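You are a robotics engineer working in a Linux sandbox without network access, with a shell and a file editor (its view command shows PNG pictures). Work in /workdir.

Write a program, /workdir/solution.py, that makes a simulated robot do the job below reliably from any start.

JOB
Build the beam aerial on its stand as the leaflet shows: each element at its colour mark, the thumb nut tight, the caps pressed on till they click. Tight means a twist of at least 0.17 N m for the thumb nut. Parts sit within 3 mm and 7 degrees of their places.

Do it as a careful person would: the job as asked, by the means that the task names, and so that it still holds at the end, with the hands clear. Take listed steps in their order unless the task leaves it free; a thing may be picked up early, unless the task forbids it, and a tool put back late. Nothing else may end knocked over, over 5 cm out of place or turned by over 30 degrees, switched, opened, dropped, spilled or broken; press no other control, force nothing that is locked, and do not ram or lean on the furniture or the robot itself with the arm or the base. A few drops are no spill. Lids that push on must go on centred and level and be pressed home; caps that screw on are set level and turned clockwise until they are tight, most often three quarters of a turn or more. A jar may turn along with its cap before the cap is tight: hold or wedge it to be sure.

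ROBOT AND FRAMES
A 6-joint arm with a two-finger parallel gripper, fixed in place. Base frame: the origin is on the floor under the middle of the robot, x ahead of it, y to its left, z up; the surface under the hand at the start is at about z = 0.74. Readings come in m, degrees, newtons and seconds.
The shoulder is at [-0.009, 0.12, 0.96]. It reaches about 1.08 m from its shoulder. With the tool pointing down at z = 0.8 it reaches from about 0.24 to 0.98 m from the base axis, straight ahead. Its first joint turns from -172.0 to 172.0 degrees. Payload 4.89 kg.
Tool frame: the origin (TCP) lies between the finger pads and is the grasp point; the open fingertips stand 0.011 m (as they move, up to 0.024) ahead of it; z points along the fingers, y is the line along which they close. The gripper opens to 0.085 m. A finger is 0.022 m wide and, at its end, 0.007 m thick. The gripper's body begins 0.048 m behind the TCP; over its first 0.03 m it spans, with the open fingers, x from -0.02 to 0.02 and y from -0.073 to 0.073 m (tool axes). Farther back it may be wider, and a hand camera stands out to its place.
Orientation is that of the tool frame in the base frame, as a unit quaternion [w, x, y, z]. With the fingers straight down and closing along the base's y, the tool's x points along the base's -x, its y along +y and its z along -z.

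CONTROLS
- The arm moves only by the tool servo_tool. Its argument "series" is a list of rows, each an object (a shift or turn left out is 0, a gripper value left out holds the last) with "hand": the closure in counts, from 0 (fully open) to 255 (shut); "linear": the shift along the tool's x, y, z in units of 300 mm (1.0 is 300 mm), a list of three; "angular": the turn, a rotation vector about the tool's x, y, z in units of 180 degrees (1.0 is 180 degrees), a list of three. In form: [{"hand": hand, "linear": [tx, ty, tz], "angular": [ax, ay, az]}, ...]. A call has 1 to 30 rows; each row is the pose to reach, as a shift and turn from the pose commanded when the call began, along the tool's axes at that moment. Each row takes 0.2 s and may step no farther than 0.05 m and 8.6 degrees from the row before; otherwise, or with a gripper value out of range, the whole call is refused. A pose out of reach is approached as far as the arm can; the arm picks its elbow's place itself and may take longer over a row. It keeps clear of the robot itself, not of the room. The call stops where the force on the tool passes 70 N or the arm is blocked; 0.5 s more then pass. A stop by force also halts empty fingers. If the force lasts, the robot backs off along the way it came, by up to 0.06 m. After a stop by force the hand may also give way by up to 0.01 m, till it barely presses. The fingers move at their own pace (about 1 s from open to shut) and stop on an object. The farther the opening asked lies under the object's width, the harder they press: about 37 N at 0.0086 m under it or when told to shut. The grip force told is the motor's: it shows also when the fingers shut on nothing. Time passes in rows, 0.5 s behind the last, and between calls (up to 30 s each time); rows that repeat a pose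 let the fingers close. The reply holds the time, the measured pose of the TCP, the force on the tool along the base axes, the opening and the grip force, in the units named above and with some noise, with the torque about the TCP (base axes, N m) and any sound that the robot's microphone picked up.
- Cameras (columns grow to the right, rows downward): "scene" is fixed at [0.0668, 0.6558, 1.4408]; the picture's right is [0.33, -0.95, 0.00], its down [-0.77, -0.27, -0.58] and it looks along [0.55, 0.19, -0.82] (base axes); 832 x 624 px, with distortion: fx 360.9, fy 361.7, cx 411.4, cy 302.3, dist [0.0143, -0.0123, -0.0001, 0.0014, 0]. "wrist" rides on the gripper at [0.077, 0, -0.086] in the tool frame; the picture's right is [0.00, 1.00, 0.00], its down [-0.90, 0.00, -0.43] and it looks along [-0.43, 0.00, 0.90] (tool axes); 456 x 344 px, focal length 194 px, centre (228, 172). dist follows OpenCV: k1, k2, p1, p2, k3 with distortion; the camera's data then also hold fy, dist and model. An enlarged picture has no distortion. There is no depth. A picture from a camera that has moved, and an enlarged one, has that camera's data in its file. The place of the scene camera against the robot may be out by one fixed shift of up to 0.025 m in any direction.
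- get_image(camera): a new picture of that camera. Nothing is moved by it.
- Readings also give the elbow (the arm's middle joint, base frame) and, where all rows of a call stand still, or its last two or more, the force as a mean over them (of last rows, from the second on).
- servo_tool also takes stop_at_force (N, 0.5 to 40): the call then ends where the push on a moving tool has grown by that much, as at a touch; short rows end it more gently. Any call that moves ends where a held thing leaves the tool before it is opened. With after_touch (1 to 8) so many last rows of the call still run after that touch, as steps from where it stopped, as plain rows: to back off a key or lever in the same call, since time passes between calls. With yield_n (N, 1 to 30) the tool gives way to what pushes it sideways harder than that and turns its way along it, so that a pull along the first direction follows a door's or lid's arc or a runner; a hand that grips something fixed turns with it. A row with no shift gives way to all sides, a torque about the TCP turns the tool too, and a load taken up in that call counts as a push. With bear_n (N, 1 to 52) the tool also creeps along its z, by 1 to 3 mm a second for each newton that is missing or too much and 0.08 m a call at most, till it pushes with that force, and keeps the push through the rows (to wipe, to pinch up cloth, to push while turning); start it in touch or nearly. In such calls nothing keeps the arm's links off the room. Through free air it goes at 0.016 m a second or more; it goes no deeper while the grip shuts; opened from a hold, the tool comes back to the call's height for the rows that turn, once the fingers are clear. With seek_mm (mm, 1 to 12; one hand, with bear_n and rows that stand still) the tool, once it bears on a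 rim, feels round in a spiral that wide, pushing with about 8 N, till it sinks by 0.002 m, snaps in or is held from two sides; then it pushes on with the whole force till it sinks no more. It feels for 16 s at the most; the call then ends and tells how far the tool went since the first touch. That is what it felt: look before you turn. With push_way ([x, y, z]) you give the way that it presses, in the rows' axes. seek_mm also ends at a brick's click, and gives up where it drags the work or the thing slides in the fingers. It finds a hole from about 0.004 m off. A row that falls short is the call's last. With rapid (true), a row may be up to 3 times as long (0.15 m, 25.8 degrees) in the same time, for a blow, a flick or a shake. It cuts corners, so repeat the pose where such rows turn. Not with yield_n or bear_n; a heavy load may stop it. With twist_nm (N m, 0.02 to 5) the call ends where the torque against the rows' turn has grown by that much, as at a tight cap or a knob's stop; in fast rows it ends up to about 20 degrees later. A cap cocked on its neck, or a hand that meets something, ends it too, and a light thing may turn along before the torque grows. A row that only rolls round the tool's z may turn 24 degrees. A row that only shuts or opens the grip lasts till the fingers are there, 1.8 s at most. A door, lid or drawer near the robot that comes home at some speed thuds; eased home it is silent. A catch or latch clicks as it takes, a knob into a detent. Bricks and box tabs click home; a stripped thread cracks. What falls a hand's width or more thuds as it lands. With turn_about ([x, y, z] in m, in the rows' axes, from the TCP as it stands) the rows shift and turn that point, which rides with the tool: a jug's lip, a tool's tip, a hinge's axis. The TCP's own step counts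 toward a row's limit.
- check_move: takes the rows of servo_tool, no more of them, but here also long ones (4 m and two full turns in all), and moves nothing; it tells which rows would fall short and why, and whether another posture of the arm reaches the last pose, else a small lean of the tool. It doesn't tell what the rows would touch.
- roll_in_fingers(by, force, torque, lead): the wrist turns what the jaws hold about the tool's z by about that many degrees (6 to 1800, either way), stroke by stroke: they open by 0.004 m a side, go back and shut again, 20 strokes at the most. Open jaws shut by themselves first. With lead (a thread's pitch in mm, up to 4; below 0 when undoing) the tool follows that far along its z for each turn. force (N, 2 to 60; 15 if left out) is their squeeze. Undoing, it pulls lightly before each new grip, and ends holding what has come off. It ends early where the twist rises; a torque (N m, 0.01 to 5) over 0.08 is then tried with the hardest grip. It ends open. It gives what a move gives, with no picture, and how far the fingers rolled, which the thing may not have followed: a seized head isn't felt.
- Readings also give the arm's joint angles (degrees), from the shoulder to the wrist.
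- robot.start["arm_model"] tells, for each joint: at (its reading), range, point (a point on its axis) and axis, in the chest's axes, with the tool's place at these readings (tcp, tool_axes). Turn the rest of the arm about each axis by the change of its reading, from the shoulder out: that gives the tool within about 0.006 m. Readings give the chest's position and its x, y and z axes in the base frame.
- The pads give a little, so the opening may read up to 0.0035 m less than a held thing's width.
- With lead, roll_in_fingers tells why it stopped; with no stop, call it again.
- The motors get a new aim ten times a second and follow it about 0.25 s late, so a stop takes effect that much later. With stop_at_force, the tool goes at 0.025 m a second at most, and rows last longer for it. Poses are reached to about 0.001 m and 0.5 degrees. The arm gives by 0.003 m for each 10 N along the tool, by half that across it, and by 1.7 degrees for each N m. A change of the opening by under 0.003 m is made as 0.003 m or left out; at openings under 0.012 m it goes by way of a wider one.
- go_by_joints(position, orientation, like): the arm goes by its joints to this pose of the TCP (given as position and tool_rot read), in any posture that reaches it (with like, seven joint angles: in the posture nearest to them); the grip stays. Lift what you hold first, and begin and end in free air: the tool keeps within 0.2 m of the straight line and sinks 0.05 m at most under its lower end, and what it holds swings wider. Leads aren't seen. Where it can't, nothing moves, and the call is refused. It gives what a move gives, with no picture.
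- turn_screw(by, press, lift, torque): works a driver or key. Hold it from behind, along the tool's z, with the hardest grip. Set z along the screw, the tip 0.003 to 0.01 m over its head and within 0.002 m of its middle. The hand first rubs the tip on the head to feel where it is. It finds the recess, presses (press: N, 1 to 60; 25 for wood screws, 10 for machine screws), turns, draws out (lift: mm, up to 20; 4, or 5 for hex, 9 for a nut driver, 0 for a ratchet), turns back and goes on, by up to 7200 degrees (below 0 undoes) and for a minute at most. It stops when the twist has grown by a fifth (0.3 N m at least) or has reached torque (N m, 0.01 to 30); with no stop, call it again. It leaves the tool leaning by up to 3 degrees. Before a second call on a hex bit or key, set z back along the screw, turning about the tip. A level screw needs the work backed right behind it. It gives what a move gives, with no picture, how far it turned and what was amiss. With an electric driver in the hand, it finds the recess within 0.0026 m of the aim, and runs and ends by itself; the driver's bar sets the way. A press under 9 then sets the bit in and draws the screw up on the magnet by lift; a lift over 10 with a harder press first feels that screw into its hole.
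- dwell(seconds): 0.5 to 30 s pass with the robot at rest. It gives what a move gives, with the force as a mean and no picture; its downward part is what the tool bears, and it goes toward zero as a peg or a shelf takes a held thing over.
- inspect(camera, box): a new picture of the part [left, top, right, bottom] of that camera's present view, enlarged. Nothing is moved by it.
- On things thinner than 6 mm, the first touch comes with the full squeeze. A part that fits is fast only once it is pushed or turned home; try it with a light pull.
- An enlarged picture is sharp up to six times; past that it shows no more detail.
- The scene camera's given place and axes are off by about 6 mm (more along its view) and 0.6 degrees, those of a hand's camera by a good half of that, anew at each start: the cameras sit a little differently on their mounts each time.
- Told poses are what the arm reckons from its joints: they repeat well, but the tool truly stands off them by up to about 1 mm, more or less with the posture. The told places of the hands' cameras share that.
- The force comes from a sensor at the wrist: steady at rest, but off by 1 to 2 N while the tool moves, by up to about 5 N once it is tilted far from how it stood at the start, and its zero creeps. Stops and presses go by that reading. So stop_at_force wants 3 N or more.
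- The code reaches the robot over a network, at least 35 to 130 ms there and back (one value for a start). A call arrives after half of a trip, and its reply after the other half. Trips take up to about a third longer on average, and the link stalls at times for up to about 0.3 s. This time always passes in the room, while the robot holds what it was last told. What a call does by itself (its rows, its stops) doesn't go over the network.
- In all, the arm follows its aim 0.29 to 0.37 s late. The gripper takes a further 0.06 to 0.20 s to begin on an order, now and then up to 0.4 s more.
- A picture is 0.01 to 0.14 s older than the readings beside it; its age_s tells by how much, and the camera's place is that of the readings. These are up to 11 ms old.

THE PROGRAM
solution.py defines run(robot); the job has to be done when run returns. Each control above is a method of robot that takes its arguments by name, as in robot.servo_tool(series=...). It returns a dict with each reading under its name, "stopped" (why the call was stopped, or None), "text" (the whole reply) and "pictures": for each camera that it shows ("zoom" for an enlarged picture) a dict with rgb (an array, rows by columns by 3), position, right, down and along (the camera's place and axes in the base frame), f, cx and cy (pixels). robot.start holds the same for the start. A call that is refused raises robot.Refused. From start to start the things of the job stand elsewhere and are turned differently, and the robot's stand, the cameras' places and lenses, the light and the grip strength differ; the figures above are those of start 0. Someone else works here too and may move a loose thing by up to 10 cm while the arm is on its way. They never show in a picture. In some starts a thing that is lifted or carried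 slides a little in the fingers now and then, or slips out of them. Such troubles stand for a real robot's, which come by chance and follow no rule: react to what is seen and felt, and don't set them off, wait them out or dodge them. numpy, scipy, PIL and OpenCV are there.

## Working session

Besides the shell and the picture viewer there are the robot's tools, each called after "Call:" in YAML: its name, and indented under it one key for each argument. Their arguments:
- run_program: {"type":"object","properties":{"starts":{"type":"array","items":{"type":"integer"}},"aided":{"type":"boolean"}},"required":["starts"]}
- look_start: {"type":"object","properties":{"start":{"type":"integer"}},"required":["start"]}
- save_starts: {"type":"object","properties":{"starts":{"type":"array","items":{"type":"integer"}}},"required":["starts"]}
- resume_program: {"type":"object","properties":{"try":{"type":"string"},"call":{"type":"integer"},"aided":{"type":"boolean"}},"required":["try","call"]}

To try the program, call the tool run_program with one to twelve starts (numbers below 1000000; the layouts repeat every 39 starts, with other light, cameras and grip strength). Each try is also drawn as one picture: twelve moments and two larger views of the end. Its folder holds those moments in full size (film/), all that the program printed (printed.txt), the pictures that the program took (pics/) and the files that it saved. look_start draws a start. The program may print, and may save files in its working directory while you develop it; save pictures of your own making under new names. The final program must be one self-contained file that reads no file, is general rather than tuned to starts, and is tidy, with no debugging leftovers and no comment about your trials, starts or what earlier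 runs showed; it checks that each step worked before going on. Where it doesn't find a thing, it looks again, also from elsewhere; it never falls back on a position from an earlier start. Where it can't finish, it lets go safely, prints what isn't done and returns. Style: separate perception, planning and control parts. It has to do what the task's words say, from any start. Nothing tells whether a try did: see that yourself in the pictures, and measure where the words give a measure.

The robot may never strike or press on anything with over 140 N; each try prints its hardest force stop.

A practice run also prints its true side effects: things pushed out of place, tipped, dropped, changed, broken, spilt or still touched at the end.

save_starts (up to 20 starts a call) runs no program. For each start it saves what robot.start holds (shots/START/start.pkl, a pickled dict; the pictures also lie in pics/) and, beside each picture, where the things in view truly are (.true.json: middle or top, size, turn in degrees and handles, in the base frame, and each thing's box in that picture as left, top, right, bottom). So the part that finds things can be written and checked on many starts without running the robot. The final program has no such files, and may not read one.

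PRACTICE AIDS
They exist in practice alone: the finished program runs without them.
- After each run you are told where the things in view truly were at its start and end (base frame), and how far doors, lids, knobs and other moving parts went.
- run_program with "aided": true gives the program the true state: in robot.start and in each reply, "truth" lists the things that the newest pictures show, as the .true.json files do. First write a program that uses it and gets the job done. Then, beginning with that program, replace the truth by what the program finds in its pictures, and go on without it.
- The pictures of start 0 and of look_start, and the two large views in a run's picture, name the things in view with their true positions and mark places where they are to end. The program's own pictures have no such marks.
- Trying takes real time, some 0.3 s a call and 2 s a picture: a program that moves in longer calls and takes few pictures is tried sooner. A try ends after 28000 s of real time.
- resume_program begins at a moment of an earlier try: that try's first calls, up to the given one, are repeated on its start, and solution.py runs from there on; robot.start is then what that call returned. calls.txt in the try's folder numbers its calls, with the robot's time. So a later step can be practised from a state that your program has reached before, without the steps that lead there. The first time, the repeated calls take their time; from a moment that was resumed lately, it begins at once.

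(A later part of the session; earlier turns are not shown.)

```bash
cd /workdir/w; wc -l src/*.py; cat src/a_geometry.py src/b_parts.py
```

```text
  192 src/a_geometry.py
  146 src/b_parts.py
  275 src/c_fit.py
  249 src/d_survey.py
  278 src/e_planning.py
   80 src/f_control.py
  230 src/g_job.py
 1450 total
import functools
import itertools
from dataclasses import dataclass, field, replace

import cv2
import numpy as np
from scipy import ndimage
from scipy.optimize import least_squares, linear_sum_assignment
from scipy.spatial import ConvexHull
from scipy.spatial.transform import Rotation

MM = 1e-3
X, Y, Z = np.eye(3)


# =============================================================================
# Geometry: poses are 4 x 4 matrices, lengths metres, angles degrees
# =============================================================================

def pose(position=(0, 0, 0), rotation=None):
    matrix = np.eye(4)
    matrix[:3, 3] = position
    if rotation is not None:
        matrix[:3, :3] = rotation
    return matrix


def shift(x=0.0, y=0.0, z=0.0):
    return pose((x, y, z))


def turn(axis, degrees):
    return pose(rotation=Rotation.from_rotvec(np.radians(degrees) * np.asarray(axis, float)).as_matrix())


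def screw(six):
    """The pose of a shift (three values) and a rotation vector (three, in radians)."""
    return pose(six[:3], cv2.Rodrigues(np.asarray(six[3:6], float))[0])


def inverse(matrix):
    return np.linalg.inv(matrix)


def about(frame, move):
    """A move that is given in this frame's axes and about its origin, as one of the outer frame."""
    return frame @ move @ inverse(frame)


def apply(matrix, points):
    return np.asarray(points, float) @ matrix[:3, :3].T + matrix[:3, 3]


def place(matrix):
    return matrix[:3, 3].copy()


def rotation_vector(matrix):
    return Rotation.from_matrix(matrix[:3, :3]).as_rotvec()


def angle_of(matrix):
    return float(np.degrees(np.linalg.norm(rotation_vector(matrix))))


def unit(vector):
    vector = np.asarray(vector, float)
    return vector / np.maximum(np.linalg.norm(vector, axis=-1, keepdims=True), 1e-12)


def bearing(vector):
    return float(np.degrees(np.arctan2(vector[1], vector[0])))


def heading(degrees):
    return np.array([np.cos(np.radians(degrees)), np.sin(np.radians(degrees)), 0.0])


def wrap(degrees, period=360.0):
    return (degrees + period / 2) % period - period / 2


def flat_distance(a, b):
    return float(np.hypot(a[0] - b[0], a[1] - b[1]))


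def blend(start, end, fraction):
    """The pose that lies this far along the straight way between two poses."""
    step = inverse(start) @ end
    return start @ screw(fraction * np.r_[place(step), rotation_vector(step)])


class Solid:
    """A convex body, given by its corners in millimetres."""

    def __init__(self, corners):
        self.corners = np.asarray(corners, float) * MM
        hull = ConvexHull(self.corners)
        self.planes = np.unique(np.round(hull.equations, 7), axis=0)
        self.ridges = []
        for i, triangle in enumerate(hull.simplices):
            for k, j in enumerate(hull.neighbors[i]):
                first, second = hull.equations[i, :3], hull.equations[j, :3]
                if j > i and first @ second < 0.99999:
                    self.ridges.append((*self.corners[np.delete(triangle, k)], first, second))

    def distance(self, points):
        """How far points lie outside (never overrated); below zero inside."""
        return (points @ self.planes[:, :3].T + self.planes[:, 3]).max(axis=-1)

    def hides(self, points, eye):
        """Which points are out of sight from the eye because of this body."""
        height = points @ self.planes[:, :3].T + self.planes[:, 3] + 0.03 * MM
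        rate = (eye - points) @ self.planes[:, :3].T
        rate[np.abs(rate) < 1e-12] = 1e-12
        crossing = -height / rate
        enter = np.where(rate < 0, crossing, 0.0).max(axis=1)
        leave = np.where(rate > 0, crossing, 1.0).min(axis=1)
        return np.maximum(enter, 0.0) < np.minimum(leave, 1.0)


def block(xs, ys, zs):
    return Solid(list(itertools.product(xs, ys, zs)))


def prism(axis, span, outline):
    """An outline in the two other axes, drawn out along this axis (0, 1 or 2)."""
    return Solid([np.insert(np.array(corner, float), axis, end) for corner in outline for end in span])


def circle(radius, centre, axis=2, sides=32):
    angles = np.arange(sides) * 2 * np.pi / sides
    return np.insert(radius * np.c_[np.cos(angles), np.sin(angles)], axis, 0.0, axis=1) + centre


def lathe(profile, centre=(0, 0, 0), axis=2, sides=32):
    """A round body from pairs of radius and place along its axis."""
    return Solid(np.vstack([circle(radius, centre + along * np.eye(3)[axis], axis, sides)
                            for radius, along in profile]))


class Shape:
    """Convex bodies and outlines drawn on them (holes, marks), with points along all their edges."""

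    def __init__(self, solids, outlines=(), spacing=0.8):
        self.solids = list(solids)
        self.corners = np.vstack([solid.corners for solid in self.solids])
        self.low, self.high = self.corners.min(axis=0), self.corners.max(axis=0)
        self.middle, self.sides = (self.low + self.high) / 2, self.high - self.low
        ridges = [ridge + (False,) for solid in self.solids for ridge in solid.ridges]
        for outline, normal in outlines:
            outline = np.asarray(outline, float) * MM
            ridges += [(a, b, normal, normal, True) for a, b in zip(outline, np.roll(outline, -1, axis=0))]
        rows = []
        for a, b, first, second, drawn in ridges:
            count = max(1, round(np.linalg.norm(b - a) / (spacing * MM)))
            along = (np.arange(count)[:, None] + 0.5) / count
            rows.append(np.c_[a + along * (b - a), np.tile(np.r_[unit(b - a), first, second, drawn], (count, 1))])
        rows = np.vstack(rows)
        points, tangents, first, second, drawn = np.split(rows, [3, 6, 9, 12], axis=1)
        drawn = drawn[:, 0] > 0
        sharp = drawn | ((first * second).sum(axis=1) < np.cos(np.radians(25)))
        filled = self._filled_share(points, tangents, first)
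        keep = (filled < 0.95) & (drawn | ~sharp | (np.abs(filled - 0.5) > 0.045))
        self.points, self.tangents, self.sharp = points[keep], tangents[keep], sharp[keep]
        self.first, self.second = first[keep], second[keep]

    def _filled_share(self, points, tangents, normals):
        """How much of a small ring round each edge point is material: a half on a mere seam."""
        angles = (np.arange(36) + 0.37)[:, None, None] * np.pi / 18
        ring = points + 0.05 * MM * (np.cos(angles) * normals + np.sin(angles) * np.cross(tangents, normals))
        inside = np.zeros(ring.shape[:2], bool)
        for solid in self.solids:
            near = solid.distance(points) < 0.1 * MM
            inside[:, near] |= solid.distance(ring[:, near]) < 0
        return inside.mean(axis=0)

    def distance(self, points):
        return np.min([solid.distance(points) for solid in self.solids], axis=0)

    def hides(self, points, eye):
        return np.any([solid.hides(points, eye) for solid in self.solids], axis=0)

    def seen_from(self, eye):
        """Indices of the edge points that show from the eye: creases that face it, and outlines."""
        sight = unit(eye - self.points)
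        first, second = (sight * self.first).sum(axis=1), (sight * self.second).sum(axis=1)
        index = np.flatnonzero(np.where(self.sharp, np.maximum(first, second) > 0.03, first * second < 0))
        return index[~self.hides(self.points[index], eye)]

    def box_corners(self):
        return np.array(list(itertools.product(*zip(self.low, self.high))))


# =============================================================================
# The kit and the hand: shapes in millimetres, each about its hole, underside at zero
# =============================================================================

SIDES = (1, -1)
PINS = (-150, -85, -42, 48, 135)
BOOM_SEAT, BOOM_TOP, STUD_TOP, PIN_TOP = 64, 84, 92, 112    # heights over the table
SADDLE_SEAT, ELEMENT_SEAT, CAP_SEAT = 76, 88, 102
MARK = (14.5, 19.5)                                         # a colour mark's span, from its pin
HUES = {"red": 0, "gold": 43, "green": 135, "blue": 220, "purple": 278, "orange": 20, "teal": 185}
ELEMENT_LENGTHS = {"red": 172, "gold": 163, "green": 153, "blue": 147, "purple": 141}


def peg(radius, foot, top, x=0.0):
    return lathe([(radius, foot), (radius, top - 1.3), (radius - 1, top)], (x, 0, 0), sides=20)


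def hole(radius, height, x=0.0, y=0.0, normal=Z):
    return circle(radius, (x, y, height)), normal


LOCATING_PIN = Shape([peg(2.45, BOOM_SEAT, 73, 22)], spacing=0.3)
STAND = Shape(
    [block((-48, 48), (-38, 38), (0, 6)), lathe([(12.5, 6), (12.5, 56)]), block((-30, 30), (-15.4, 15.4), (56, 64)),
     peg(3, BOOM_SEAT, STUD_TOP), *LOCATING_PIN.solids]
    + [prism(0, (-26, 26), [(s * 10.4, 64), (s * 15.4, 64), (s * 15.4, 72), (s * 12.2, 72), (s * 10.4, 70)])
       for s in SIDES],
    [hole(4, 6.3, a * 38, b * 28) for a in SIDES for b in SIDES], spacing=1.2)

LEAFLET = Shape([block((-211, 211), (0, 303), (-2, 0))], spacing=6.0)   # x along its lower edge
LEAFLET_FOOT = Shape([block((-211, 211), (0, 195), (0, 2))], spacing=20.0)
LEAFLET_SLOPE = turn(X, 60)


@dataclass(frozen=True)
class Grip:
    """Where the pads take a part (millimetres, in the part's frame)."""
    width: float
    centre: tuple           # a point that has to lie between the pads
    across: int             # the axis along which they close
    bite: float             # how far the fingertips go past that point, at the most
    cost: float = 0.0


@dataclass(eq=False)
class Kind:
    """A sort of part."""
    name: str
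    colour: str
    shape: Shape
    twins: tuple            # the turns about its hole that leave it looking the same
    tumbles: list           # the attitudes, other than upright, in which it can lie
    grips: list             # with these it can be put on the aerial
    other_grips: list       # with these it can only be moved or turned over

    @property
    def attitudes(self):
        return [pose(), *self.tumbles]

    @property
    def is_long(self):
        return self.shape.sides.max() > 0.1


ROUND = tuple(range(0, 360, 15))

BOOM = Kind(
    "boom", "white",
    Shape([block((-176, 162), (-10, 10), (0, 20))] + [peg(2.5, 20, 48, x) for x in PINS],
          [hole(radius, z, x, normal=up) for radius, x in ((3.4, 0), (2.9, 22)) for z, up in ((20, Z), (0, -Z))]
          + [([(x + MARK[a], b * 9.5, 20) for a, b in ((0, 1), (1, 1), (1, -1), (0, -1))], Z) for x in PINS], 1.0),
    (0,), [turn(X, 90), turn(X, -90)],
    [Grip(20, (x, 0, 15), 1, 7, abs(x + 7) / 25) for x in (-7, -63, 70)],
    [Grip(5, (-42, 0, 38), 0, 8, 1), Grip(5, (48, 0, 38), 0, 8, 3)]
    + [Grip(20, (x, 0, 10), 2, 7, abs(x + 7) / 25) for x in (-7, -63, 70)])

NUT = Kind(
    "thumb nut", "orange",
    Shape([lathe([(7, 0), (7, 4.4)]), lathe([(11.95, 4.4), (11.95, 14.9)])],
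          [hole(3.2, 14.9), hole(3.2, 0, normal=-Z)], 0.5),
    ROUND, [turn(X, 90), turn(X, 180)], [Grip(24, (0, 0, 10), 0, 6.5)], [Grip(24, (0, 0, 7.5), 0, 4, 0.5)])

SADDLE = Kind(
    "saddle", "white",
    Shape([block((-13, 13), (-15.5, 15.5), (8, 12))]
          + [prism(0, (-13, 13), [(s * 10.4, 8), (s * 15.5, 8), (s * 15.5, 0), (s * 12, 0), (s * 10.4, 1.9)])
             for s in SIDES]
          + [prism(1, (-15.5, 15.5), [(s * 7.4, 12), (s * 13, 12), (s * 13, 20), (s * 9.2, 20), (s * 7.4, 18)])
             for s in SIDES],
          [hole(3, 12), hole(3, 8, normal=-Z)], 0.5),
    (0, 180), [turn(X, 90), turn(Y, 90), turn(X, 180)],
    [Grip(31, (0, 0, 9), 1, 5.5), Grip(26, (0, 0, 13), 0, 4, 0.3)], [])

ELEMENTS = {colour: Kind(
    f"{colour} element", colour,
    Shape([block((-7, 7), (-15, 15), (0, 14)), lathe([(3.8, -length / 2), (3.8, length / 2)], (0, 0, 7), axis=1)],
          [hole(2.85, 14), hole(2.85, 0, normal=-Z)], 0.7),
    (0, 180), [turn(Y, 90)], [Grip(14, (0, 0, 9), 0, 5)],
    [Grip(14, (0, 0, 7), 2, 4)] + [Grip(30, (x, 0, 12), 1, 1.8, 4) for x in (-5, 5)]
    + [Grip(7.5, (0, s * y, 7), across, 4.5, y / 20) for s in SIDES for y in (30, 58) for across in (0, 2)])
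    for colour, length in ELEMENT_LENGTHS.items()}

CAP = Kind(
    "cap", "black", Shape([lathe([(8.47, 0), (8.47, 14), (6.5, 16.5)])], [hole(3.2, 0, normal=-Z)], 0.5),
    ROUND, [turn(X, 90), turn(X, 180)], [Grip(17, (0, 0, 10), 0, 6.5)], [Grip(17, (0, 0, 5), 0, 6.5, 0.5)])

KIT = {BOOM: 1, **{kind: 1 for kind in ELEMENTS.values()}, NUT: 1, SADDLE: 5, CAP: 5}


@dataclass(eq=False)
class Part:
    kind: Kind
    pose: np.ndarray
    mounted: bool = False
    in_hand: np.ndarray = None      # while it is held, its pose in the tool's frame

    @property
    def middle(self):
        return apply(self.pose, self.kind.shape.middle)


def resting(kind, attitude, centre, degrees, level):
    """The pose of a part that lies in this attitude on a level plane, its middle over this point."""
    turned = turn(Z, degrees) @ attitude
    middle = apply(turned, kind.shape.middle)
    lowest = apply(turned, kind.shape.corners)[:, 2].min()
    return shift(centre[0] - middle[0], centre[1] - middle[1], level - lowest) @ turned


def fingertips(opening):
    """How far the fingertips stand ahead of the tool's origin at this opening (millimetres)."""
    return np.sqrt(57.5 ** 2 - (opening / 2 - 5.7) ** 2) - 33.5


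@functools.lru_cache(maxsize=None)
def fingers(opening):
    tip, inner = fingertips(opening), opening / 2
    pieces = [(11, 0, 6.6, 37.5, 0), (7.5, 6.6, 13.5, 38, 6), (14, 0, 32, 58, 37)]
    return [block((-half, half), (s * (inner + near), s * (inner + far)), (tip - top, tip - end))
            for half, near, far, top, end in pieces for s in SIDES]


HAND_BODY = [block((-20, 20), (-73, 73), (-100, -48)), block((-20, 20), (-45, 45), (-48, -36)),
             block((-40, 40), (-40, 40), (-290, -78)), block((-55, 99), (-15, 15), (-122, -81))]
```

View /workdir/w/v.png

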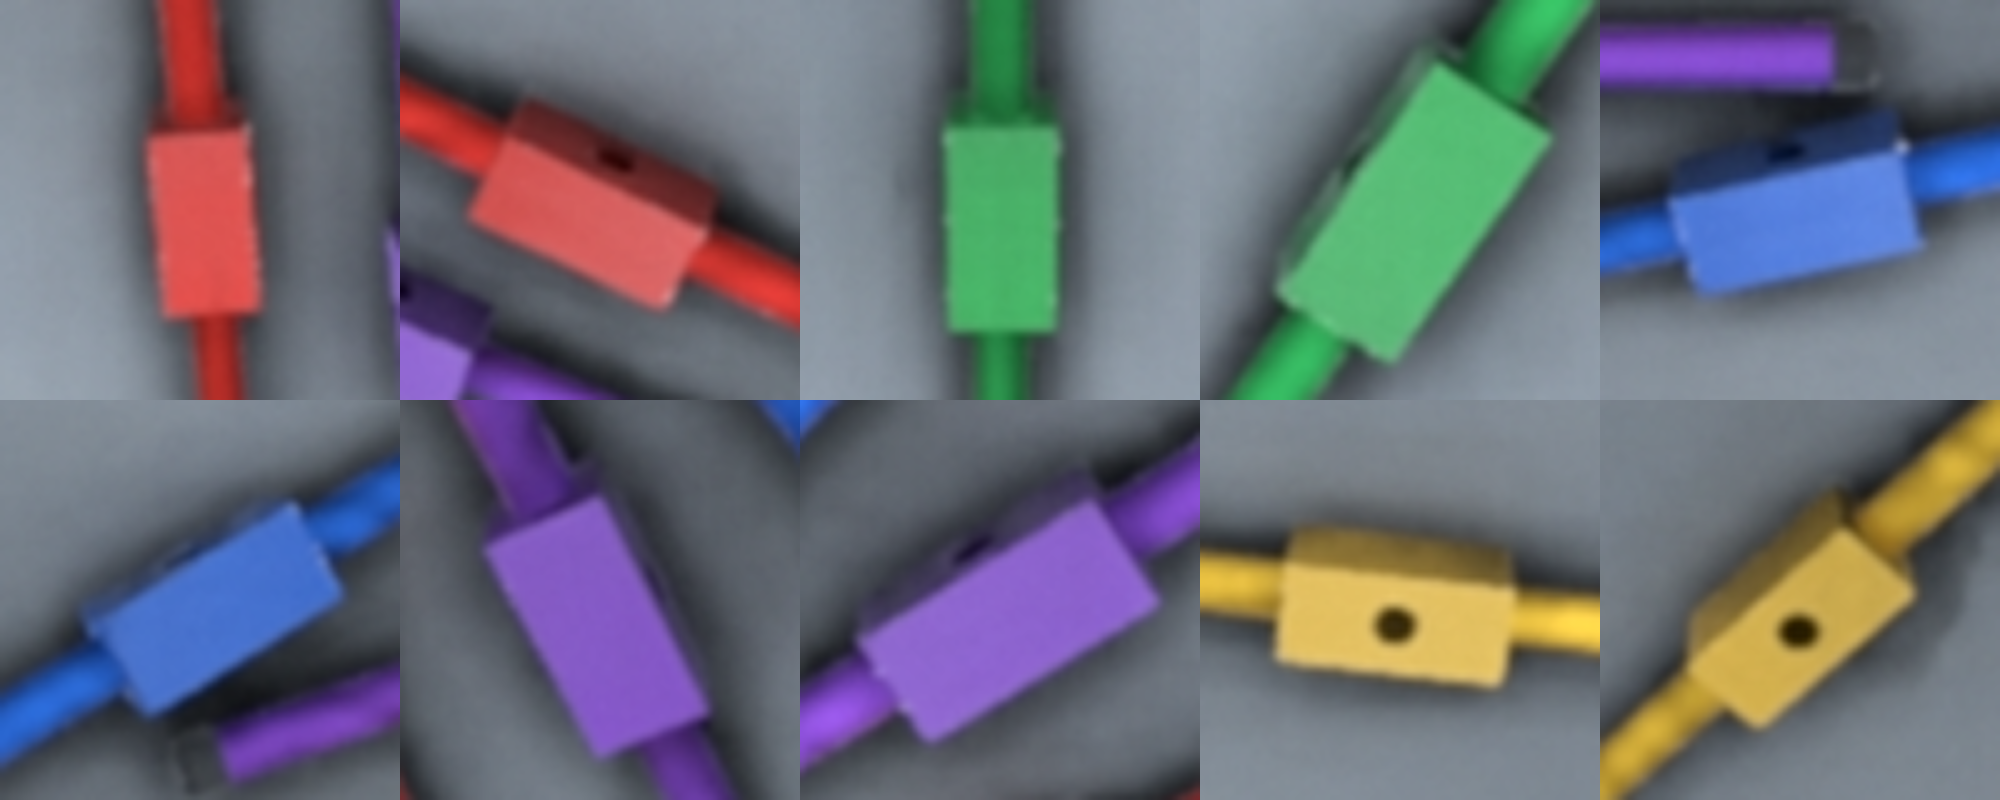

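```bash
cd /workdir/w; cat src/c_fit.py src/d_survey.py
```

```text
# =============================================================================
# Perception 1: pictures, and fitting a known shape to the edges in them
# =============================================================================

FAINT, CLEAR = 1.0, 4.0     # edge strengths: no more than grain, and beyond doubt


@dataclass
class Mounting:
    """How the hand's camera sits, against what its pictures tell of it."""
    told: np.ndarray                                            # its told pose on the tool
    drift: np.ndarray = field(default_factory=lambda: np.zeros(3))    # of told places, base frame
    correction: np.ndarray = field(default_factory=pose)        # its true pose in the told one
    lens: float = 1.0                                           # true focal length over told

    @property
    def on_tool(self):
        return self.told @ self.correction


def told_pose(picture):
    left, _, right = np.linalg.svd(np.array([picture["right"], picture["down"], picture["along"]]).T)
    return pose(picture["position"], left @ right)


class View:
    """A picture of the hand's camera, with the poses of camera and tool when it was taken."""

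    def __init__(self, picture, mounting, opening):
        self.rgb = np.ascontiguousarray(picture["rgb"])
        self.focal = picture["f"] * mounting.lens
        self.centre = np.array([picture["cx"], picture["cy"]], float) - 0.5
        self.size = np.array(self.rgb.shape[1::-1])
        self.pose = pose(-mounting.drift) @ told_pose(picture) @ mounting.correction
        self.tool = self.pose @ inverse(mounting.on_tool)
        self.hand = [(solid, self.tool) for solid in fingers(round(opening / MM)) + HAND_BODY[:2]]
        self._slopes = {}

    @property
    def eye(self):
        return place(self.pose)

    def pixels(self, in_camera):
        return in_camera[..., :2] / np.maximum(in_camera[..., 2:], 1e-3) * self.focal + self.centre

    def project(self, points):
        return self.pixels(apply(inverse(self.pose), points))

    def covers(self, pixels, border=0.0):
        return ((pixels >= border) & (pixels <= self.size - 1 - border)).all(axis=-1)

    def shows(self, points, screens=()):
        """Which points are in the picture, hidden neither by the hand nor by these (body, pose) pairs."""
        in_camera = apply(inverse(self.pose), points)
        shown = (in_camera[:, 2] > 0.02) & self.covers(self.pixels(in_camera), 3)
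        for body, where in [*self.hand, *screens]:
            to_body = inverse(where)
            shown[shown] = ~body.hides(apply(to_body, points[shown]), apply(to_body, self.eye))
        return shown

    def silhouette(self, screens, border=3):
        """The pixels that the hand and these (shape, pose) pairs cover, with a border round them."""
        mask = np.zeros(self.rgb.shape[:2], np.uint8)
        for solid, where in self.hand + [(solid, where) for shape, where in screens for solid in shape.solids]:
            corners = np.clip(self.project(apply(where, solid.corners)), -2e4, 2e4)
            cv2.fillConvexPoly(mask, cv2.convexHull(np.round(corners).astype(np.int32)), 1)
        return ndimage.binary_dilation(mask, iterations=border)

    def on_level(self, pixels, height):
        """Where the rays of these pixels meet the level plane at this height."""
        flat = (np.asarray(pixels, float) - self.centre) / self.focal
        rays = np.concatenate([flat, np.ones_like(flat[..., :1])], axis=-1) @ self.pose[:3, :3].T
        return self.eye + rays * (height - self.eye[2]) / np.minimum(rays[..., 2:], -1e-3)

    def slopes(self, blur):
        """Colour gradients (along columns, along rows), evened out between dark and bright parts."""
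        if blur not in self._slopes:
            smooth = cv2.GaussianBlur(16 * np.sqrt(self.rgb.astype(np.float32) + 8), (0, 0), blur)
            self._slopes[blur] = [cv2.Sobel(smooth, cv2.CV_32F, *order, scale=blur / 8) for order in ((1, 0), (0, 1))]
        return self._slopes[blur]

    def edge_strength(self, pixels, normals, blur):
        across, down = (sample(slope, pixels) for slope in self.slopes(blur))
        along_normal = np.linalg.norm(across * normals[..., :1] + down * normals[..., 1:], axis=-1)
        along_edge = np.linalg.norm(down * normals[..., :1] - across * normals[..., 1:], axis=-1)
        return np.maximum(along_normal - 0.7 * along_edge, 0.0)


def sample(image, pixels):
    """The image's values at an array of pixels; zero outside it."""
    flat = np.asarray(pixels, np.float32).reshape(-1, 2)
    padded = np.resize(flat, (-(-max(len(flat), 1) // 1024), 1024, 2))
    values = cv2.remap(image, padded, None, cv2.INTER_LINEAR)
    return values.reshape(-1, *image.shape[2:])[:len(flat)].reshape(*np.shape(pixels)[:-1], *image.shape[2:])


@dataclass
class Sight:
    """A shape in one view. `screens` are (shape, pose) pairs that may stand before it."""
    view: View
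    shape: Shape
    screens: list = field(default_factory=list)

    def edges(self, in_camera, limit=900):
        """Visible edge points of the shape, with their pixels and their normals in the picture."""
        index = self.shape.seen_from(place(inverse(in_camera)))
        points = apply(in_camera, self.shape.points[index])
        shown = self.view.shows(apply(self.view.pose, points), self.screens)
        index, points = index[shown], points[shown]
        if len(index) > limit:
            some = np.linspace(0, len(index) - 1, limit).astype(int)
            index, points = index[some], points[some]
        pixels = self.view.pixels(points)
        ahead = self.view.pixels(points + 0.1 * MM * self.shape.tangents[index] @ in_camera[:3, :3].T)
        return self.shape.points[index], pixels, unit(ahead - pixels)[:, ::-1] * (1, -1)

    def match(self, in_camera, reach):
        """For each visible edge point, the likeliest picture edge within `reach` pixels across it."""
        points, pixels, normals = self.edges(in_camera)
        steps = np.arange(-np.ceil(reach) - 1, np.ceil(reach) + 1.1, 0.5)
        spots = pixels[:, None] + steps[:, None] * normals[:, None]
        strength = self.view.edge_strength(spots, normals[:, None], 1.0)
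        middle = strength[:, 1:-1]
        peaks = np.where((middle >= strength[:, :-2]) & (middle > strength[:, 2:]), middle, 0.0)
        liking = np.sqrt(np.minimum(peaks, 30.0)) * np.exp(-0.5 * (steps[1:-1] / (0.7 * reach)) ** 2)
        rows, best = np.arange(len(points)), liking.argmax(axis=1)
        before, top, after = (strength[rows, best + k] for k in range(3))
        offsets = steps[best + 1] + 0.25 * (before - after) / np.minimum(before - 2 * top + after, -1e-6)
        trust = np.clip((peaks[rows, best] - FAINT) / (CLEAR - FAINT), 0.0, 1.0)
        offsets = np.where(trust > 0, offsets, 0.0)
        return points, pixels + offsets[:, None] * normals, normals, trust

    def share_in_sight(self, where):
        """How much of the shape's side toward the camera is in the picture and not hidden."""
        points = apply(where, self.shape.points[self.shape.seen_from(apply(inverse(where), self.view.eye))])
        return float(np.mean(self.view.shows(points, self.screens)))

    def support(self, where):
        """The share of the visible edges that the picture bears out, for this pose."""
        points, targets, normals, trust = self.match(inverse(self.view.pose) @ where, 2)
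        if len(points) <= 10:
            return 0.0
        close = np.linalg.norm(self.view.project(apply(where, points)) - targets, axis=1) < 1.3
        return float(edge_weights(normals) @ (trust * close))


def edge_weights(normals):
    """Weights that sum to one. A point counts for less the more points lie on edges that run the same way."""
    weights = 1 / ((np.abs(normals @ normals.T) > 0.965).mean(axis=1) + 0.1)
    return weights / weights.sum()


def fit_edges(sights, poses_in_camera, guess, leeway, reaches=(8, 5, 3, 2, 2)):
    """Adjusts parameters till the shapes' edges lie on the pictures' edges.

    `poses_in_camera` turns the parameters into one pose for each sight, and `leeway` tells how far
    each of them is expected to stray from the guess. Gives the parameters, and for each sight the
    share of its edge points that the picture bears out.
    """
    guess, leeway = np.array(guess, float), np.array(leeway, float)
    values, matches = guess.copy(), []

    def misses(trial):
        return [((sight.view.pixels(apply(where, points)) - targets) * normals).sum(axis=1)
                for sight, where, (points, targets, normals, _) in zip(sights, poses_in_camera(trial), matches)]

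    for reach in reaches:
        matches = [sight.match(where, reach) for sight, where in zip(sights, poses_in_camera(values))]
        trust = np.concatenate([match[3] for match in matches])
        miss = np.concatenate(misses(values))
        slope = np.array([np.concatenate(misses(values + 1e-5 * axis)) - miss for axis in np.eye(len(values))]).T / 1e-5
        step = np.zeros(len(values))
        for softness in (0.6, 0.4, 0.3, 0.3):
            weight = 0.05 * trust / (1 + ((miss + slope @ step) / (softness * reach)) ** 2) ** 2
            normal = slope.T @ (slope * weight[:, None]) + np.diag(leeway ** -2)
            step = -np.linalg.solve(normal, slope.T @ (weight * miss) + (values - guess) / leeway ** 2)
        values = values + step
    support = [float(edge_weights(match[2]) @ (match[3] * (np.abs(miss) < 1.3))) if len(miss) > 10 else 0.0
               for match, miss in zip(matches, misses(values))]
    return values, support


def search_edges(sight, poses, moves, blur=2.0):
    """The best of these poses, each tried with all these shifts (base frame), and its edge score."""
    best = (-1.0, None)
    to_camera = inverse(sight.view.pose)
    for where in poses:
        points, _, normals = sight.edges(to_camera @ where, 250)
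        if len(points) < 10:
            continue
        pixels = sight.view.pixels(apply(to_camera @ where, points) + (moves @ to_camera[:3, :3].T)[:, None])
        strength = sight.view.edge_strength(pixels, normals, blur)
        scores = (strength / (strength + 8.0)) @ edge_weights(normals)
        if scores.max() > best[0]:
            best = (float(scores.max()), pose(moves[scores.argmax()]) @ where)
    return best[1], best[0]


def grid(reach, step, first=X, second=Y):
    """Shifts that fill a square in the plane of two directions."""
    line = np.arange(-round(reach / step), round(reach / step) + 1) * step
    return (line[:, None, None] * first + line[None, :, None] * second).reshape(-1, 3)


def refine(sight, rough, frame, leeway, reaches=(8, 5, 3, 2, 2)):
    """A shape's pose and support, fitted by shifts along and turns (radians) about this frame's axes."""
    to_frame, in_frame = inverse(sight.view.pose) @ frame, inverse(frame) @ rough
    values, support = fit_edges([sight], lambda trial: [to_frame @ screw(trial) @ in_frame], np.zeros(6),
                                np.maximum(leeway, 1e-6), reaches)
    return frame @ screw(values) @ in_frame, support[0]


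def locate(sight, guess, reach, swing, rise=0.3 * MM, tilt=0.0):
    """Where a resting shape is, within `reach` and `swing` degrees of the guess, and its support."""
    middle = pose(apply(guess, sight.shape.middle))
    pixel = max(apply(inverse(sight.view.pose), place(middle))[2], 0.05) / sight.view.focal
    blur = np.ceil(max(2.0, reach / 12 / pixel))
    stride = np.degrees(4 * blur * pixel / sight.shape.sides.max())
    turns = np.linspace(-swing, swing, 2 * round(swing / stride) + 1) if swing > stride / 2 else [0.0]
    poses = [about(middle, turn(Z, degrees)) @ guess for degrees in turns]
    rough, _ = search_edges(sight, poses, grid(reach, blur * pixel), blur)
    if rough is None:
        return guess, 0.0
    return refine(sight, rough, pose(apply(rough, sight.shape.middle)),
                  (5 * MM, 5 * MM, rise, tilt, tilt, 0.1 if swing else 0))


def locate_upright(sight, guess, heights, play, pivot=0.0):
    """Where a shape is that may have slid up or down, and pivoted about its y by some degrees; and its support."""
    turns = np.linspace(-pivot, pivot, 2 * round(pivot / 0.4) + 1)
    middle = guess @ pose(sight.shape.middle)
    rough, _ = search_edges(sight, [about(middle, turn(Y, degrees)) @ guess for degrees in turns],
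                            np.arange(*heights, 0.3 * MM)[:, None] * Z, 3.0)
    if rough is None:
        return guess, 0.0
    return refine(sight, rough, rough @ pose(sight.shape.middle), (play, play, 2 * MM, 0, 0.03 * (pivot > 0), 20 * play))


def calibrate(shots, stand, opening):
    """The camera's mounting and the stand's pose, from (tool pose, picture) pairs of the stand."""
    tools, told = np.array([tool for tool, _ in shots]), np.array([told_pose(picture) for _, picture in shots])
    turned = Rotation.from_matrix(tools[:, :3, :3].transpose(0, 2, 1) @ told[:, :3, :3]).mean().as_matrix()
    rows = [np.c_[camera[:3, :3] @ turned.T, np.eye(3)] for camera in told] + [np.c_[np.zeros((3, 3)), np.eye(3) / 20]]
    found = np.linalg.lstsq(np.vstack(rows), np.r_[(told - tools)[:, :3, 3].ravel(), 0, 0, 0], rcond=None)[0]
    mounting = Mounting(pose(found[:3], turned), found[3:])
    sights = [Sight(View(picture, mounting, opening), STAND) for _, picture in shots]
    leeway = np.array([20 * MM] * 3 + [0.1] + [8 * MM] * 3 + [0.02] * 3 + [0.01])

    def moved(values):
        return pose(values[:3]) @ stand @ turn(Z, np.degrees(values[3]))

    def in_cameras(values):
        lens = np.diag([1 + values[10], 1 + values[10], 1, 1]) @ inverse(screw(values[4:10]))
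        return [lens @ inverse(sight.view.pose) @ moved(values) for sight in sights]

    singly = [locate(sight, stand, 18 * MM, 3, rise=10 * MM) for sight in sights]
    corners = STAND.box_corners()

    def misses(values):
        return np.concatenate([values / leeway] + [
            support * (sight.view.pixels(apply(where, corners)) - sight.view.project(apply(alone, corners))).ravel()
            for sight, where, (alone, support) in zip(sights, in_cameras(values), singly)])

    rough = least_squares(misses, np.zeros(len(leeway)), x_scale=leeway, loss="soft_l1").x
    values, support = fit_edges(sights, in_cameras, rough, leeway, (5, 3, 2, 2))
    mounting.correction, mounting.lens = screw(values[4:10]), 1 + values[10]
    stand = moved(values)
    views = [View(picture, mounting, opening) for _, picture in shots]

    def pin_support(where):
        return np.mean([Sight(view, LOCATING_PIN, [(STAND, where)]).support(where) for view in views])

    return mounting, max((stand, stand @ turn(Z, 180)), key=pin_support), float(np.median(support))


# =============================================================================
# Perception 2: the camera, and what lies on the table
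# =============================================================================

BORNE_OUT = 0.42    # a shape counts as seen when this share of its edges shows


class Camera:
    """Takes pictures with the hand's camera."""

    def __init__(self, robot, arm):
        self.robot, self.arm = robot, arm
        self.sample = robot.start["pictures"]["wrist"]
        self.mounting = Mounting(inverse(arm.tool) @ told_pose(self.sample))

    def whole(self):
        return View(self.robot.get_image(camera="wrist")["pictures"]["wrist"], self.mounting, self.arm.opening)

    def enlarge(self, points, margin):
        """An enlarged picture that holds these points and a margin (metres) round them."""
        size = np.array(self.sample["rgb"].shape[1::-1])
        in_camera = apply(inverse(self.arm.tool @ self.mounting.on_tool), points)
        scale = self.sample["f"] / np.maximum(in_camera[:, 2:], 0.03)
        pixels = in_camera[:, :2] * scale + (self.sample["cx"], self.sample["cy"])
        low, high = (pixels - margin * scale).min(axis=0), (pixels + margin * scale).max(axis=0)
        extent = size * np.clip(((high - low) / size).max(), 1 / 6, 1.0)
        corner = np.clip((low + high - extent) / 2, 0, size - extent)
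        box = [int(round(value)) for value in (*corner, *(corner + extent))]
        return self.robot.inspect(camera="wrist", box=box)["pictures"]["zoom"]

    def close_up(self, shape, where, margin, within=1.0):
        """A view of a shape, or of as much of it as lies `within` so far of its origin."""
        picture = self.enlarge(apply(where, np.clip(shape.box_corners(), -within, within)), margin)
        return View(picture, self.mounting, self.arm.opening)


def hue_and_saturation(colours):
    hsv = cv2.cvtColor(np.asarray(colours, np.float32).reshape(-1, 1, 3), cv2.COLOR_RGB2HSV)
    return hsv[:, 0, 0].reshape(colours.shape[:-1]), hsv[:, 0, 1].reshape(colours.shape[:-1])


def colour_masks(tint):
    """For each colour of the kit, its pixels in a picture that is scaled to one on the table."""
    hue, saturation = hue_and_saturation(tint)
    lightness = tint.max(axis=2)
    nearest = np.argmin([np.abs(wrap(hue - value)) for value in HUES.values()], axis=0)
    vivid = (saturation > 0.35) & (lightness > 0.35)
    masks = {name: vivid & (nearest == index) for index, name in enumerate(HUES)}
    return {**masks, "white": ~vivid & (tint.min(axis=2) > 1.15), "black": ~vivid & (lightness < 0.62)}


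@dataclass
class Blob:
    """A patch of one colour, as it would lie on a level plane."""
    centre: np.ndarray
    length: float
    width: float
    bearing: float


def blobs(view, mask, height):
    count, labels = cv2.connectedComponents(cv2.morphologyEx(mask.astype(np.uint8), cv2.MORPH_CLOSE, np.ones((3, 3))))
    found = []
    for label in range(1, count):
        pixels = np.argwhere(labels == label)[:, ::-1]
        if len(pixels) >= 6:
            points = view.on_level(pixels, height)[:, :2]
            centre, sides, angle = cv2.minAreaRect((points / MM).astype(np.float32))
            found.append(Blob(np.r_[np.array(centre) * MM, height], max(sides) * MM, min(sides) * MM,
                              angle + 90 * (sides[1] > sides[0])))
    return sorted(found, key=lambda blob: -blob.length * blob.width)


class TableMap:
    """Which cells of the table's plane have been seen, and which of them as bare table."""
    CELL = 0.005

    def __init__(self, stand):
        line = np.arange(-0.9, 0.9, self.CELL)
        self.points = place(stand) + line[:, None, None] * X + line[None, :, None] * Y
        self.round_stand = np.abs(np.linalg.norm(self.points - place(stand), axis=2) - 0.1) < 0.04
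        self.seen, self.bare = np.zeros((2, len(line), len(line)), bool)

    def read(self, view, hidden):
        """Enters a view. Gives its picture scaled to one on the table, and the table's extent in it."""
        pixels = np.clip(view.project(self.points), -2e4, 2e4)

        def cells(mask):
            return sample(mask.astype(np.float32), pixels) > 0.9

        def mask_of(chosen):
            return tuple(np.round(pixels[chosen]).astype(int).T[::-1])

        shown = cells(~hidden)
        seeds = shown & (self.round_stand | self.bare)
        smooth, sharp = (cv2.GaussianBlur(view.rgb.astype(np.float32) + 1, (0, 0), blur) for blur in (1.3, 0.6))
        extent, table = np.zeros(hidden.shape, np.uint8), np.zeros(hidden.shape, np.float32)
        if seeds.sum() < 50:
            return sharp, extent > 0
        colour = np.median(smooth[mask_of(seeds)], axis=0)
        light = np.log((smooth / colour).mean(axis=2))
        even = (hue_and_saturation(smooth / colour)[1] < 0.07) & (np.abs(light) < 0.35)
        labels, count = ndimage.label(shown & cells(even & (ndimage.morphological_gradient(light, 3) < 0.07)))
        areas = np.bincount(labels.ravel(), minlength=count + 1) * self.CELL ** 2
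        wide = (labels > 0) & (areas[labels] > 0.04)
        seeded = (labels > 0) & np.isin(labels, labels[seeds & (wide | self.bare)])
        bare = seeded | (wide & np.isin(labels, labels[ndimage.binary_dilation(seeded, iterations=20)]))
        self.seen |= shown
        self.bare |= bare
        if self.bare.any():
            outline = cv2.convexHull(pixels[self.bare & (np.abs(pixels) < 2e3).all(axis=2)].astype(np.int32))
            cv2.fillConvexPoly(extent, outline, 1)
        table[mask_of(bare)] = 1
        weight = cv2.GaussianBlur(table, (0, 0), 15)[..., None] + 1e-3
        shading = (cv2.GaussianBlur(smooth * table[..., None], (0, 0), 15) + 1e-3 * colour) / weight
        return sharp / shading, (extent > 0) & ~hidden

    def rectangle(self, cells):
        """The pose and half sides of the smallest rectangle round these cells."""
        centre, sides, angle = cv2.minAreaRect((self.points[cells][:, :2] / MM).astype(np.float32))
        return pose((*np.array(centre) * MM, self.points[0, 0, 2])) @ turn(Z, angle), np.array(sides) * MM / 2

    def top(self):
        return self.rectangle(ndimage.binary_opening(self.bare, iterations=3))

    def bulky(self):
        """Rectangles round what covers the table over more than any part of the kit does."""
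        top, halves = self.top()
        inside = (np.abs(apply(inverse(top), self.points)[..., :2]) < halves - 0.02).all(axis=2)
        disc = cv2.getStructuringElement(cv2.MORPH_ELLIPSE, (13, 13))
        covered = ndimage.binary_opening(self.seen & ~self.bare & inside, disc)
        labels, count = ndimage.label(covered)
        return [self.rectangle(labels == label) for label in range(1, count + 1)]

    def spots(self):
        """Points of the table, a few centimetres apart and well away from its edges."""
        top, halves = self.top()
        points = self.points[::6, ::6][self.bare[::6, ::6]]
        return points[(np.abs(apply(inverse(top), points)[:, :2]) < halves - 0.1).all(axis=1)]


class Scene:
    """What is known of the workplace."""

    def __init__(self, stand, leaflet):
        self.stand, self.leaflet = stand, leaflet
        self.map = TableMap(stand)
        self.parts = []

    @property
    def level(self):
        return self.stand[2, 3]

    def paper(self):
        if self.leaflet is None:
            return []
        return [(LEAFLET, self.leaflet @ LEAFLET_SLOPE), (LEAFLET_FOOT, self.leaflet)]

    def things(self, without=None):
        """The (shape, pose) pairs of the stand and of the parts."""
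        return [(STAND, self.stand)] + [(part.kind.shape, part.pose) for part in self.parts if part is not without]

    def near(self, where, reach, without=None):
        return [(shape, other) for shape, other in self.things(without)
                if shape.distance(apply(inverse(other), place(where))) < reach]

    def boom(self):
        return next((part for part in self.parts if part.kind is BOOM and part.mounted), None)

    def loose(self, kind=None):
        return [part for part in self.parts if not part.mounted and kind in (None, part.kind)]

    def missing(self):
        return [kind for kind, count in KIT.items() if sum(part.kind is kind for part in self.parts) < count]


def find_stand(camera, level):
    """The stand's pose, but for a half turn, if it is in view."""
    view = camera.whole()
    masks = colour_masks(cv2.GaussianBlur(view.rgb.astype(np.float32), (0, 0), 1.0) / np.median(view.rgb))
    best, best_support = None, 0.4
    for blob in blobs(view, masks["teal"] & ~view.silhouette([]), level + 0.02)[:8]:
        if 0.05 < blob.width and blob.length < 0.25 and flat_distance(blob.centre, view.eye) < 0.8:
            guess = pose(blob.centre - 0.02 * Z)
            where, support = locate(Sight(camera.close_up(STAND, guess, 0.05), STAND), guess, 0.04, 90, 10 * MM)
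            if support > best_support:
                best, best_support = where, support
    return best


def find_leaflet(view, stand):
    """The pose of the leaflet's lower edge: where pale paper within its outline meets darker table."""
    tint, _ = TableMap(stand).read(view, view.silhouette([]))
    paper = ndimage.binary_fill_holes(colour_masks(tint)["white"])
    paper = ndimage.binary_opening(paper, iterations=8)
    border = view.on_level(np.argwhere(paper & ~ndimage.binary_erosion(paper))[:, ::-1], stand[2, 3])
    border = border[np.linalg.norm(border - place(stand), axis=1) < 0.6]
    if not len(border):
        return None
    pale = cv2.GaussianBlur(np.clip((tint.min(axis=2) - 1) / 0.25, 0, 1), (0, 0), 1.0)
    rim = [(x, 0, 0, 1) for x in np.linspace(-200, 200, 21)]
    rim += [(side * 211, y, -side, 0) for side in SIDES for y in np.linspace(10, 90, 9)]
    inner, outer = (apply(LEAFLET_SLOPE, [(x + step * dx, y + step * dy, 0) for x, y, dx, dy in rim]) * MM
                    for step in (7, -7))

    def contrast(degrees, places):
        inside, outside = (sample(pale, view.project(places[:, None] + apply(turn(Z, degrees), points)))
                           for points in (inner, outer))
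        scores = (inside - outside).mean(axis=1)
        return scores.max(), degrees, places[scores.argmax()]

    facing = bearing(place(stand) - view.eye) - 90
    _, degrees, spot = max((contrast(facing + swing, border) for swing in range(-80, 81, 2)), key=lambda c: c[0])
    score, degrees, spot = max((contrast(degrees + swing / 2, spot + grid(0.015, 0.002)) for swing in range(-6, 7)),
                               key=lambda c: c[0])
    return pose(spot) @ turn(Z, degrees) if score > 0.35 else None


def identify(sight, kind, centre, reach, level, lengthwise):
    """The resting pose near this point that fits a part best, and its support.

    `lengthwise` is the bearing of a long part. The other attitudes are tried unless upright is beyond doubt.
    """
    found = []
    for attitude in kind.attitudes:
        on_end = abs(attitude[2, 2]) > 0.5
        if kind.is_long:
            first, swing = lengthwise - 90 * kind.shape.sides.argmax(), 7
        else:
            first, swing = 0, 0 if on_end and kind.twins is ROUND else 90
        for half in (0,) if 180 in kind.twins and (on_end or kind.is_long) else (0, 180):
            found.append(locate(sight, resting(kind, attitude, centre, first + half, level), reach, swing))
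    return found


def scan(camera, scene):
    """Adds to the scene the parts that show from where the camera is, and maps the table."""
    view = camera.whole()
    tint, extent = scene.map.read(view, view.silhouette(scene.things() + scene.paper()))
    masks = colour_masks(tint)
    for kind in scene.missing():
        known = view.silhouette(scene.things(), 2)
        for blob in blobs(view, masks[kind.colour] & extent & ~known, scene.level + 0.012):
            if not scene.near(pose(blob.centre), 0.003) and (part := recognise(camera, scene, kind, blob)):
                middle = pose(apply(part.pose, (kind.shape.low + kind.shape.high) / 2))
                if not scene.near(middle, 0.002):
                    scene.parts.append(part)
```

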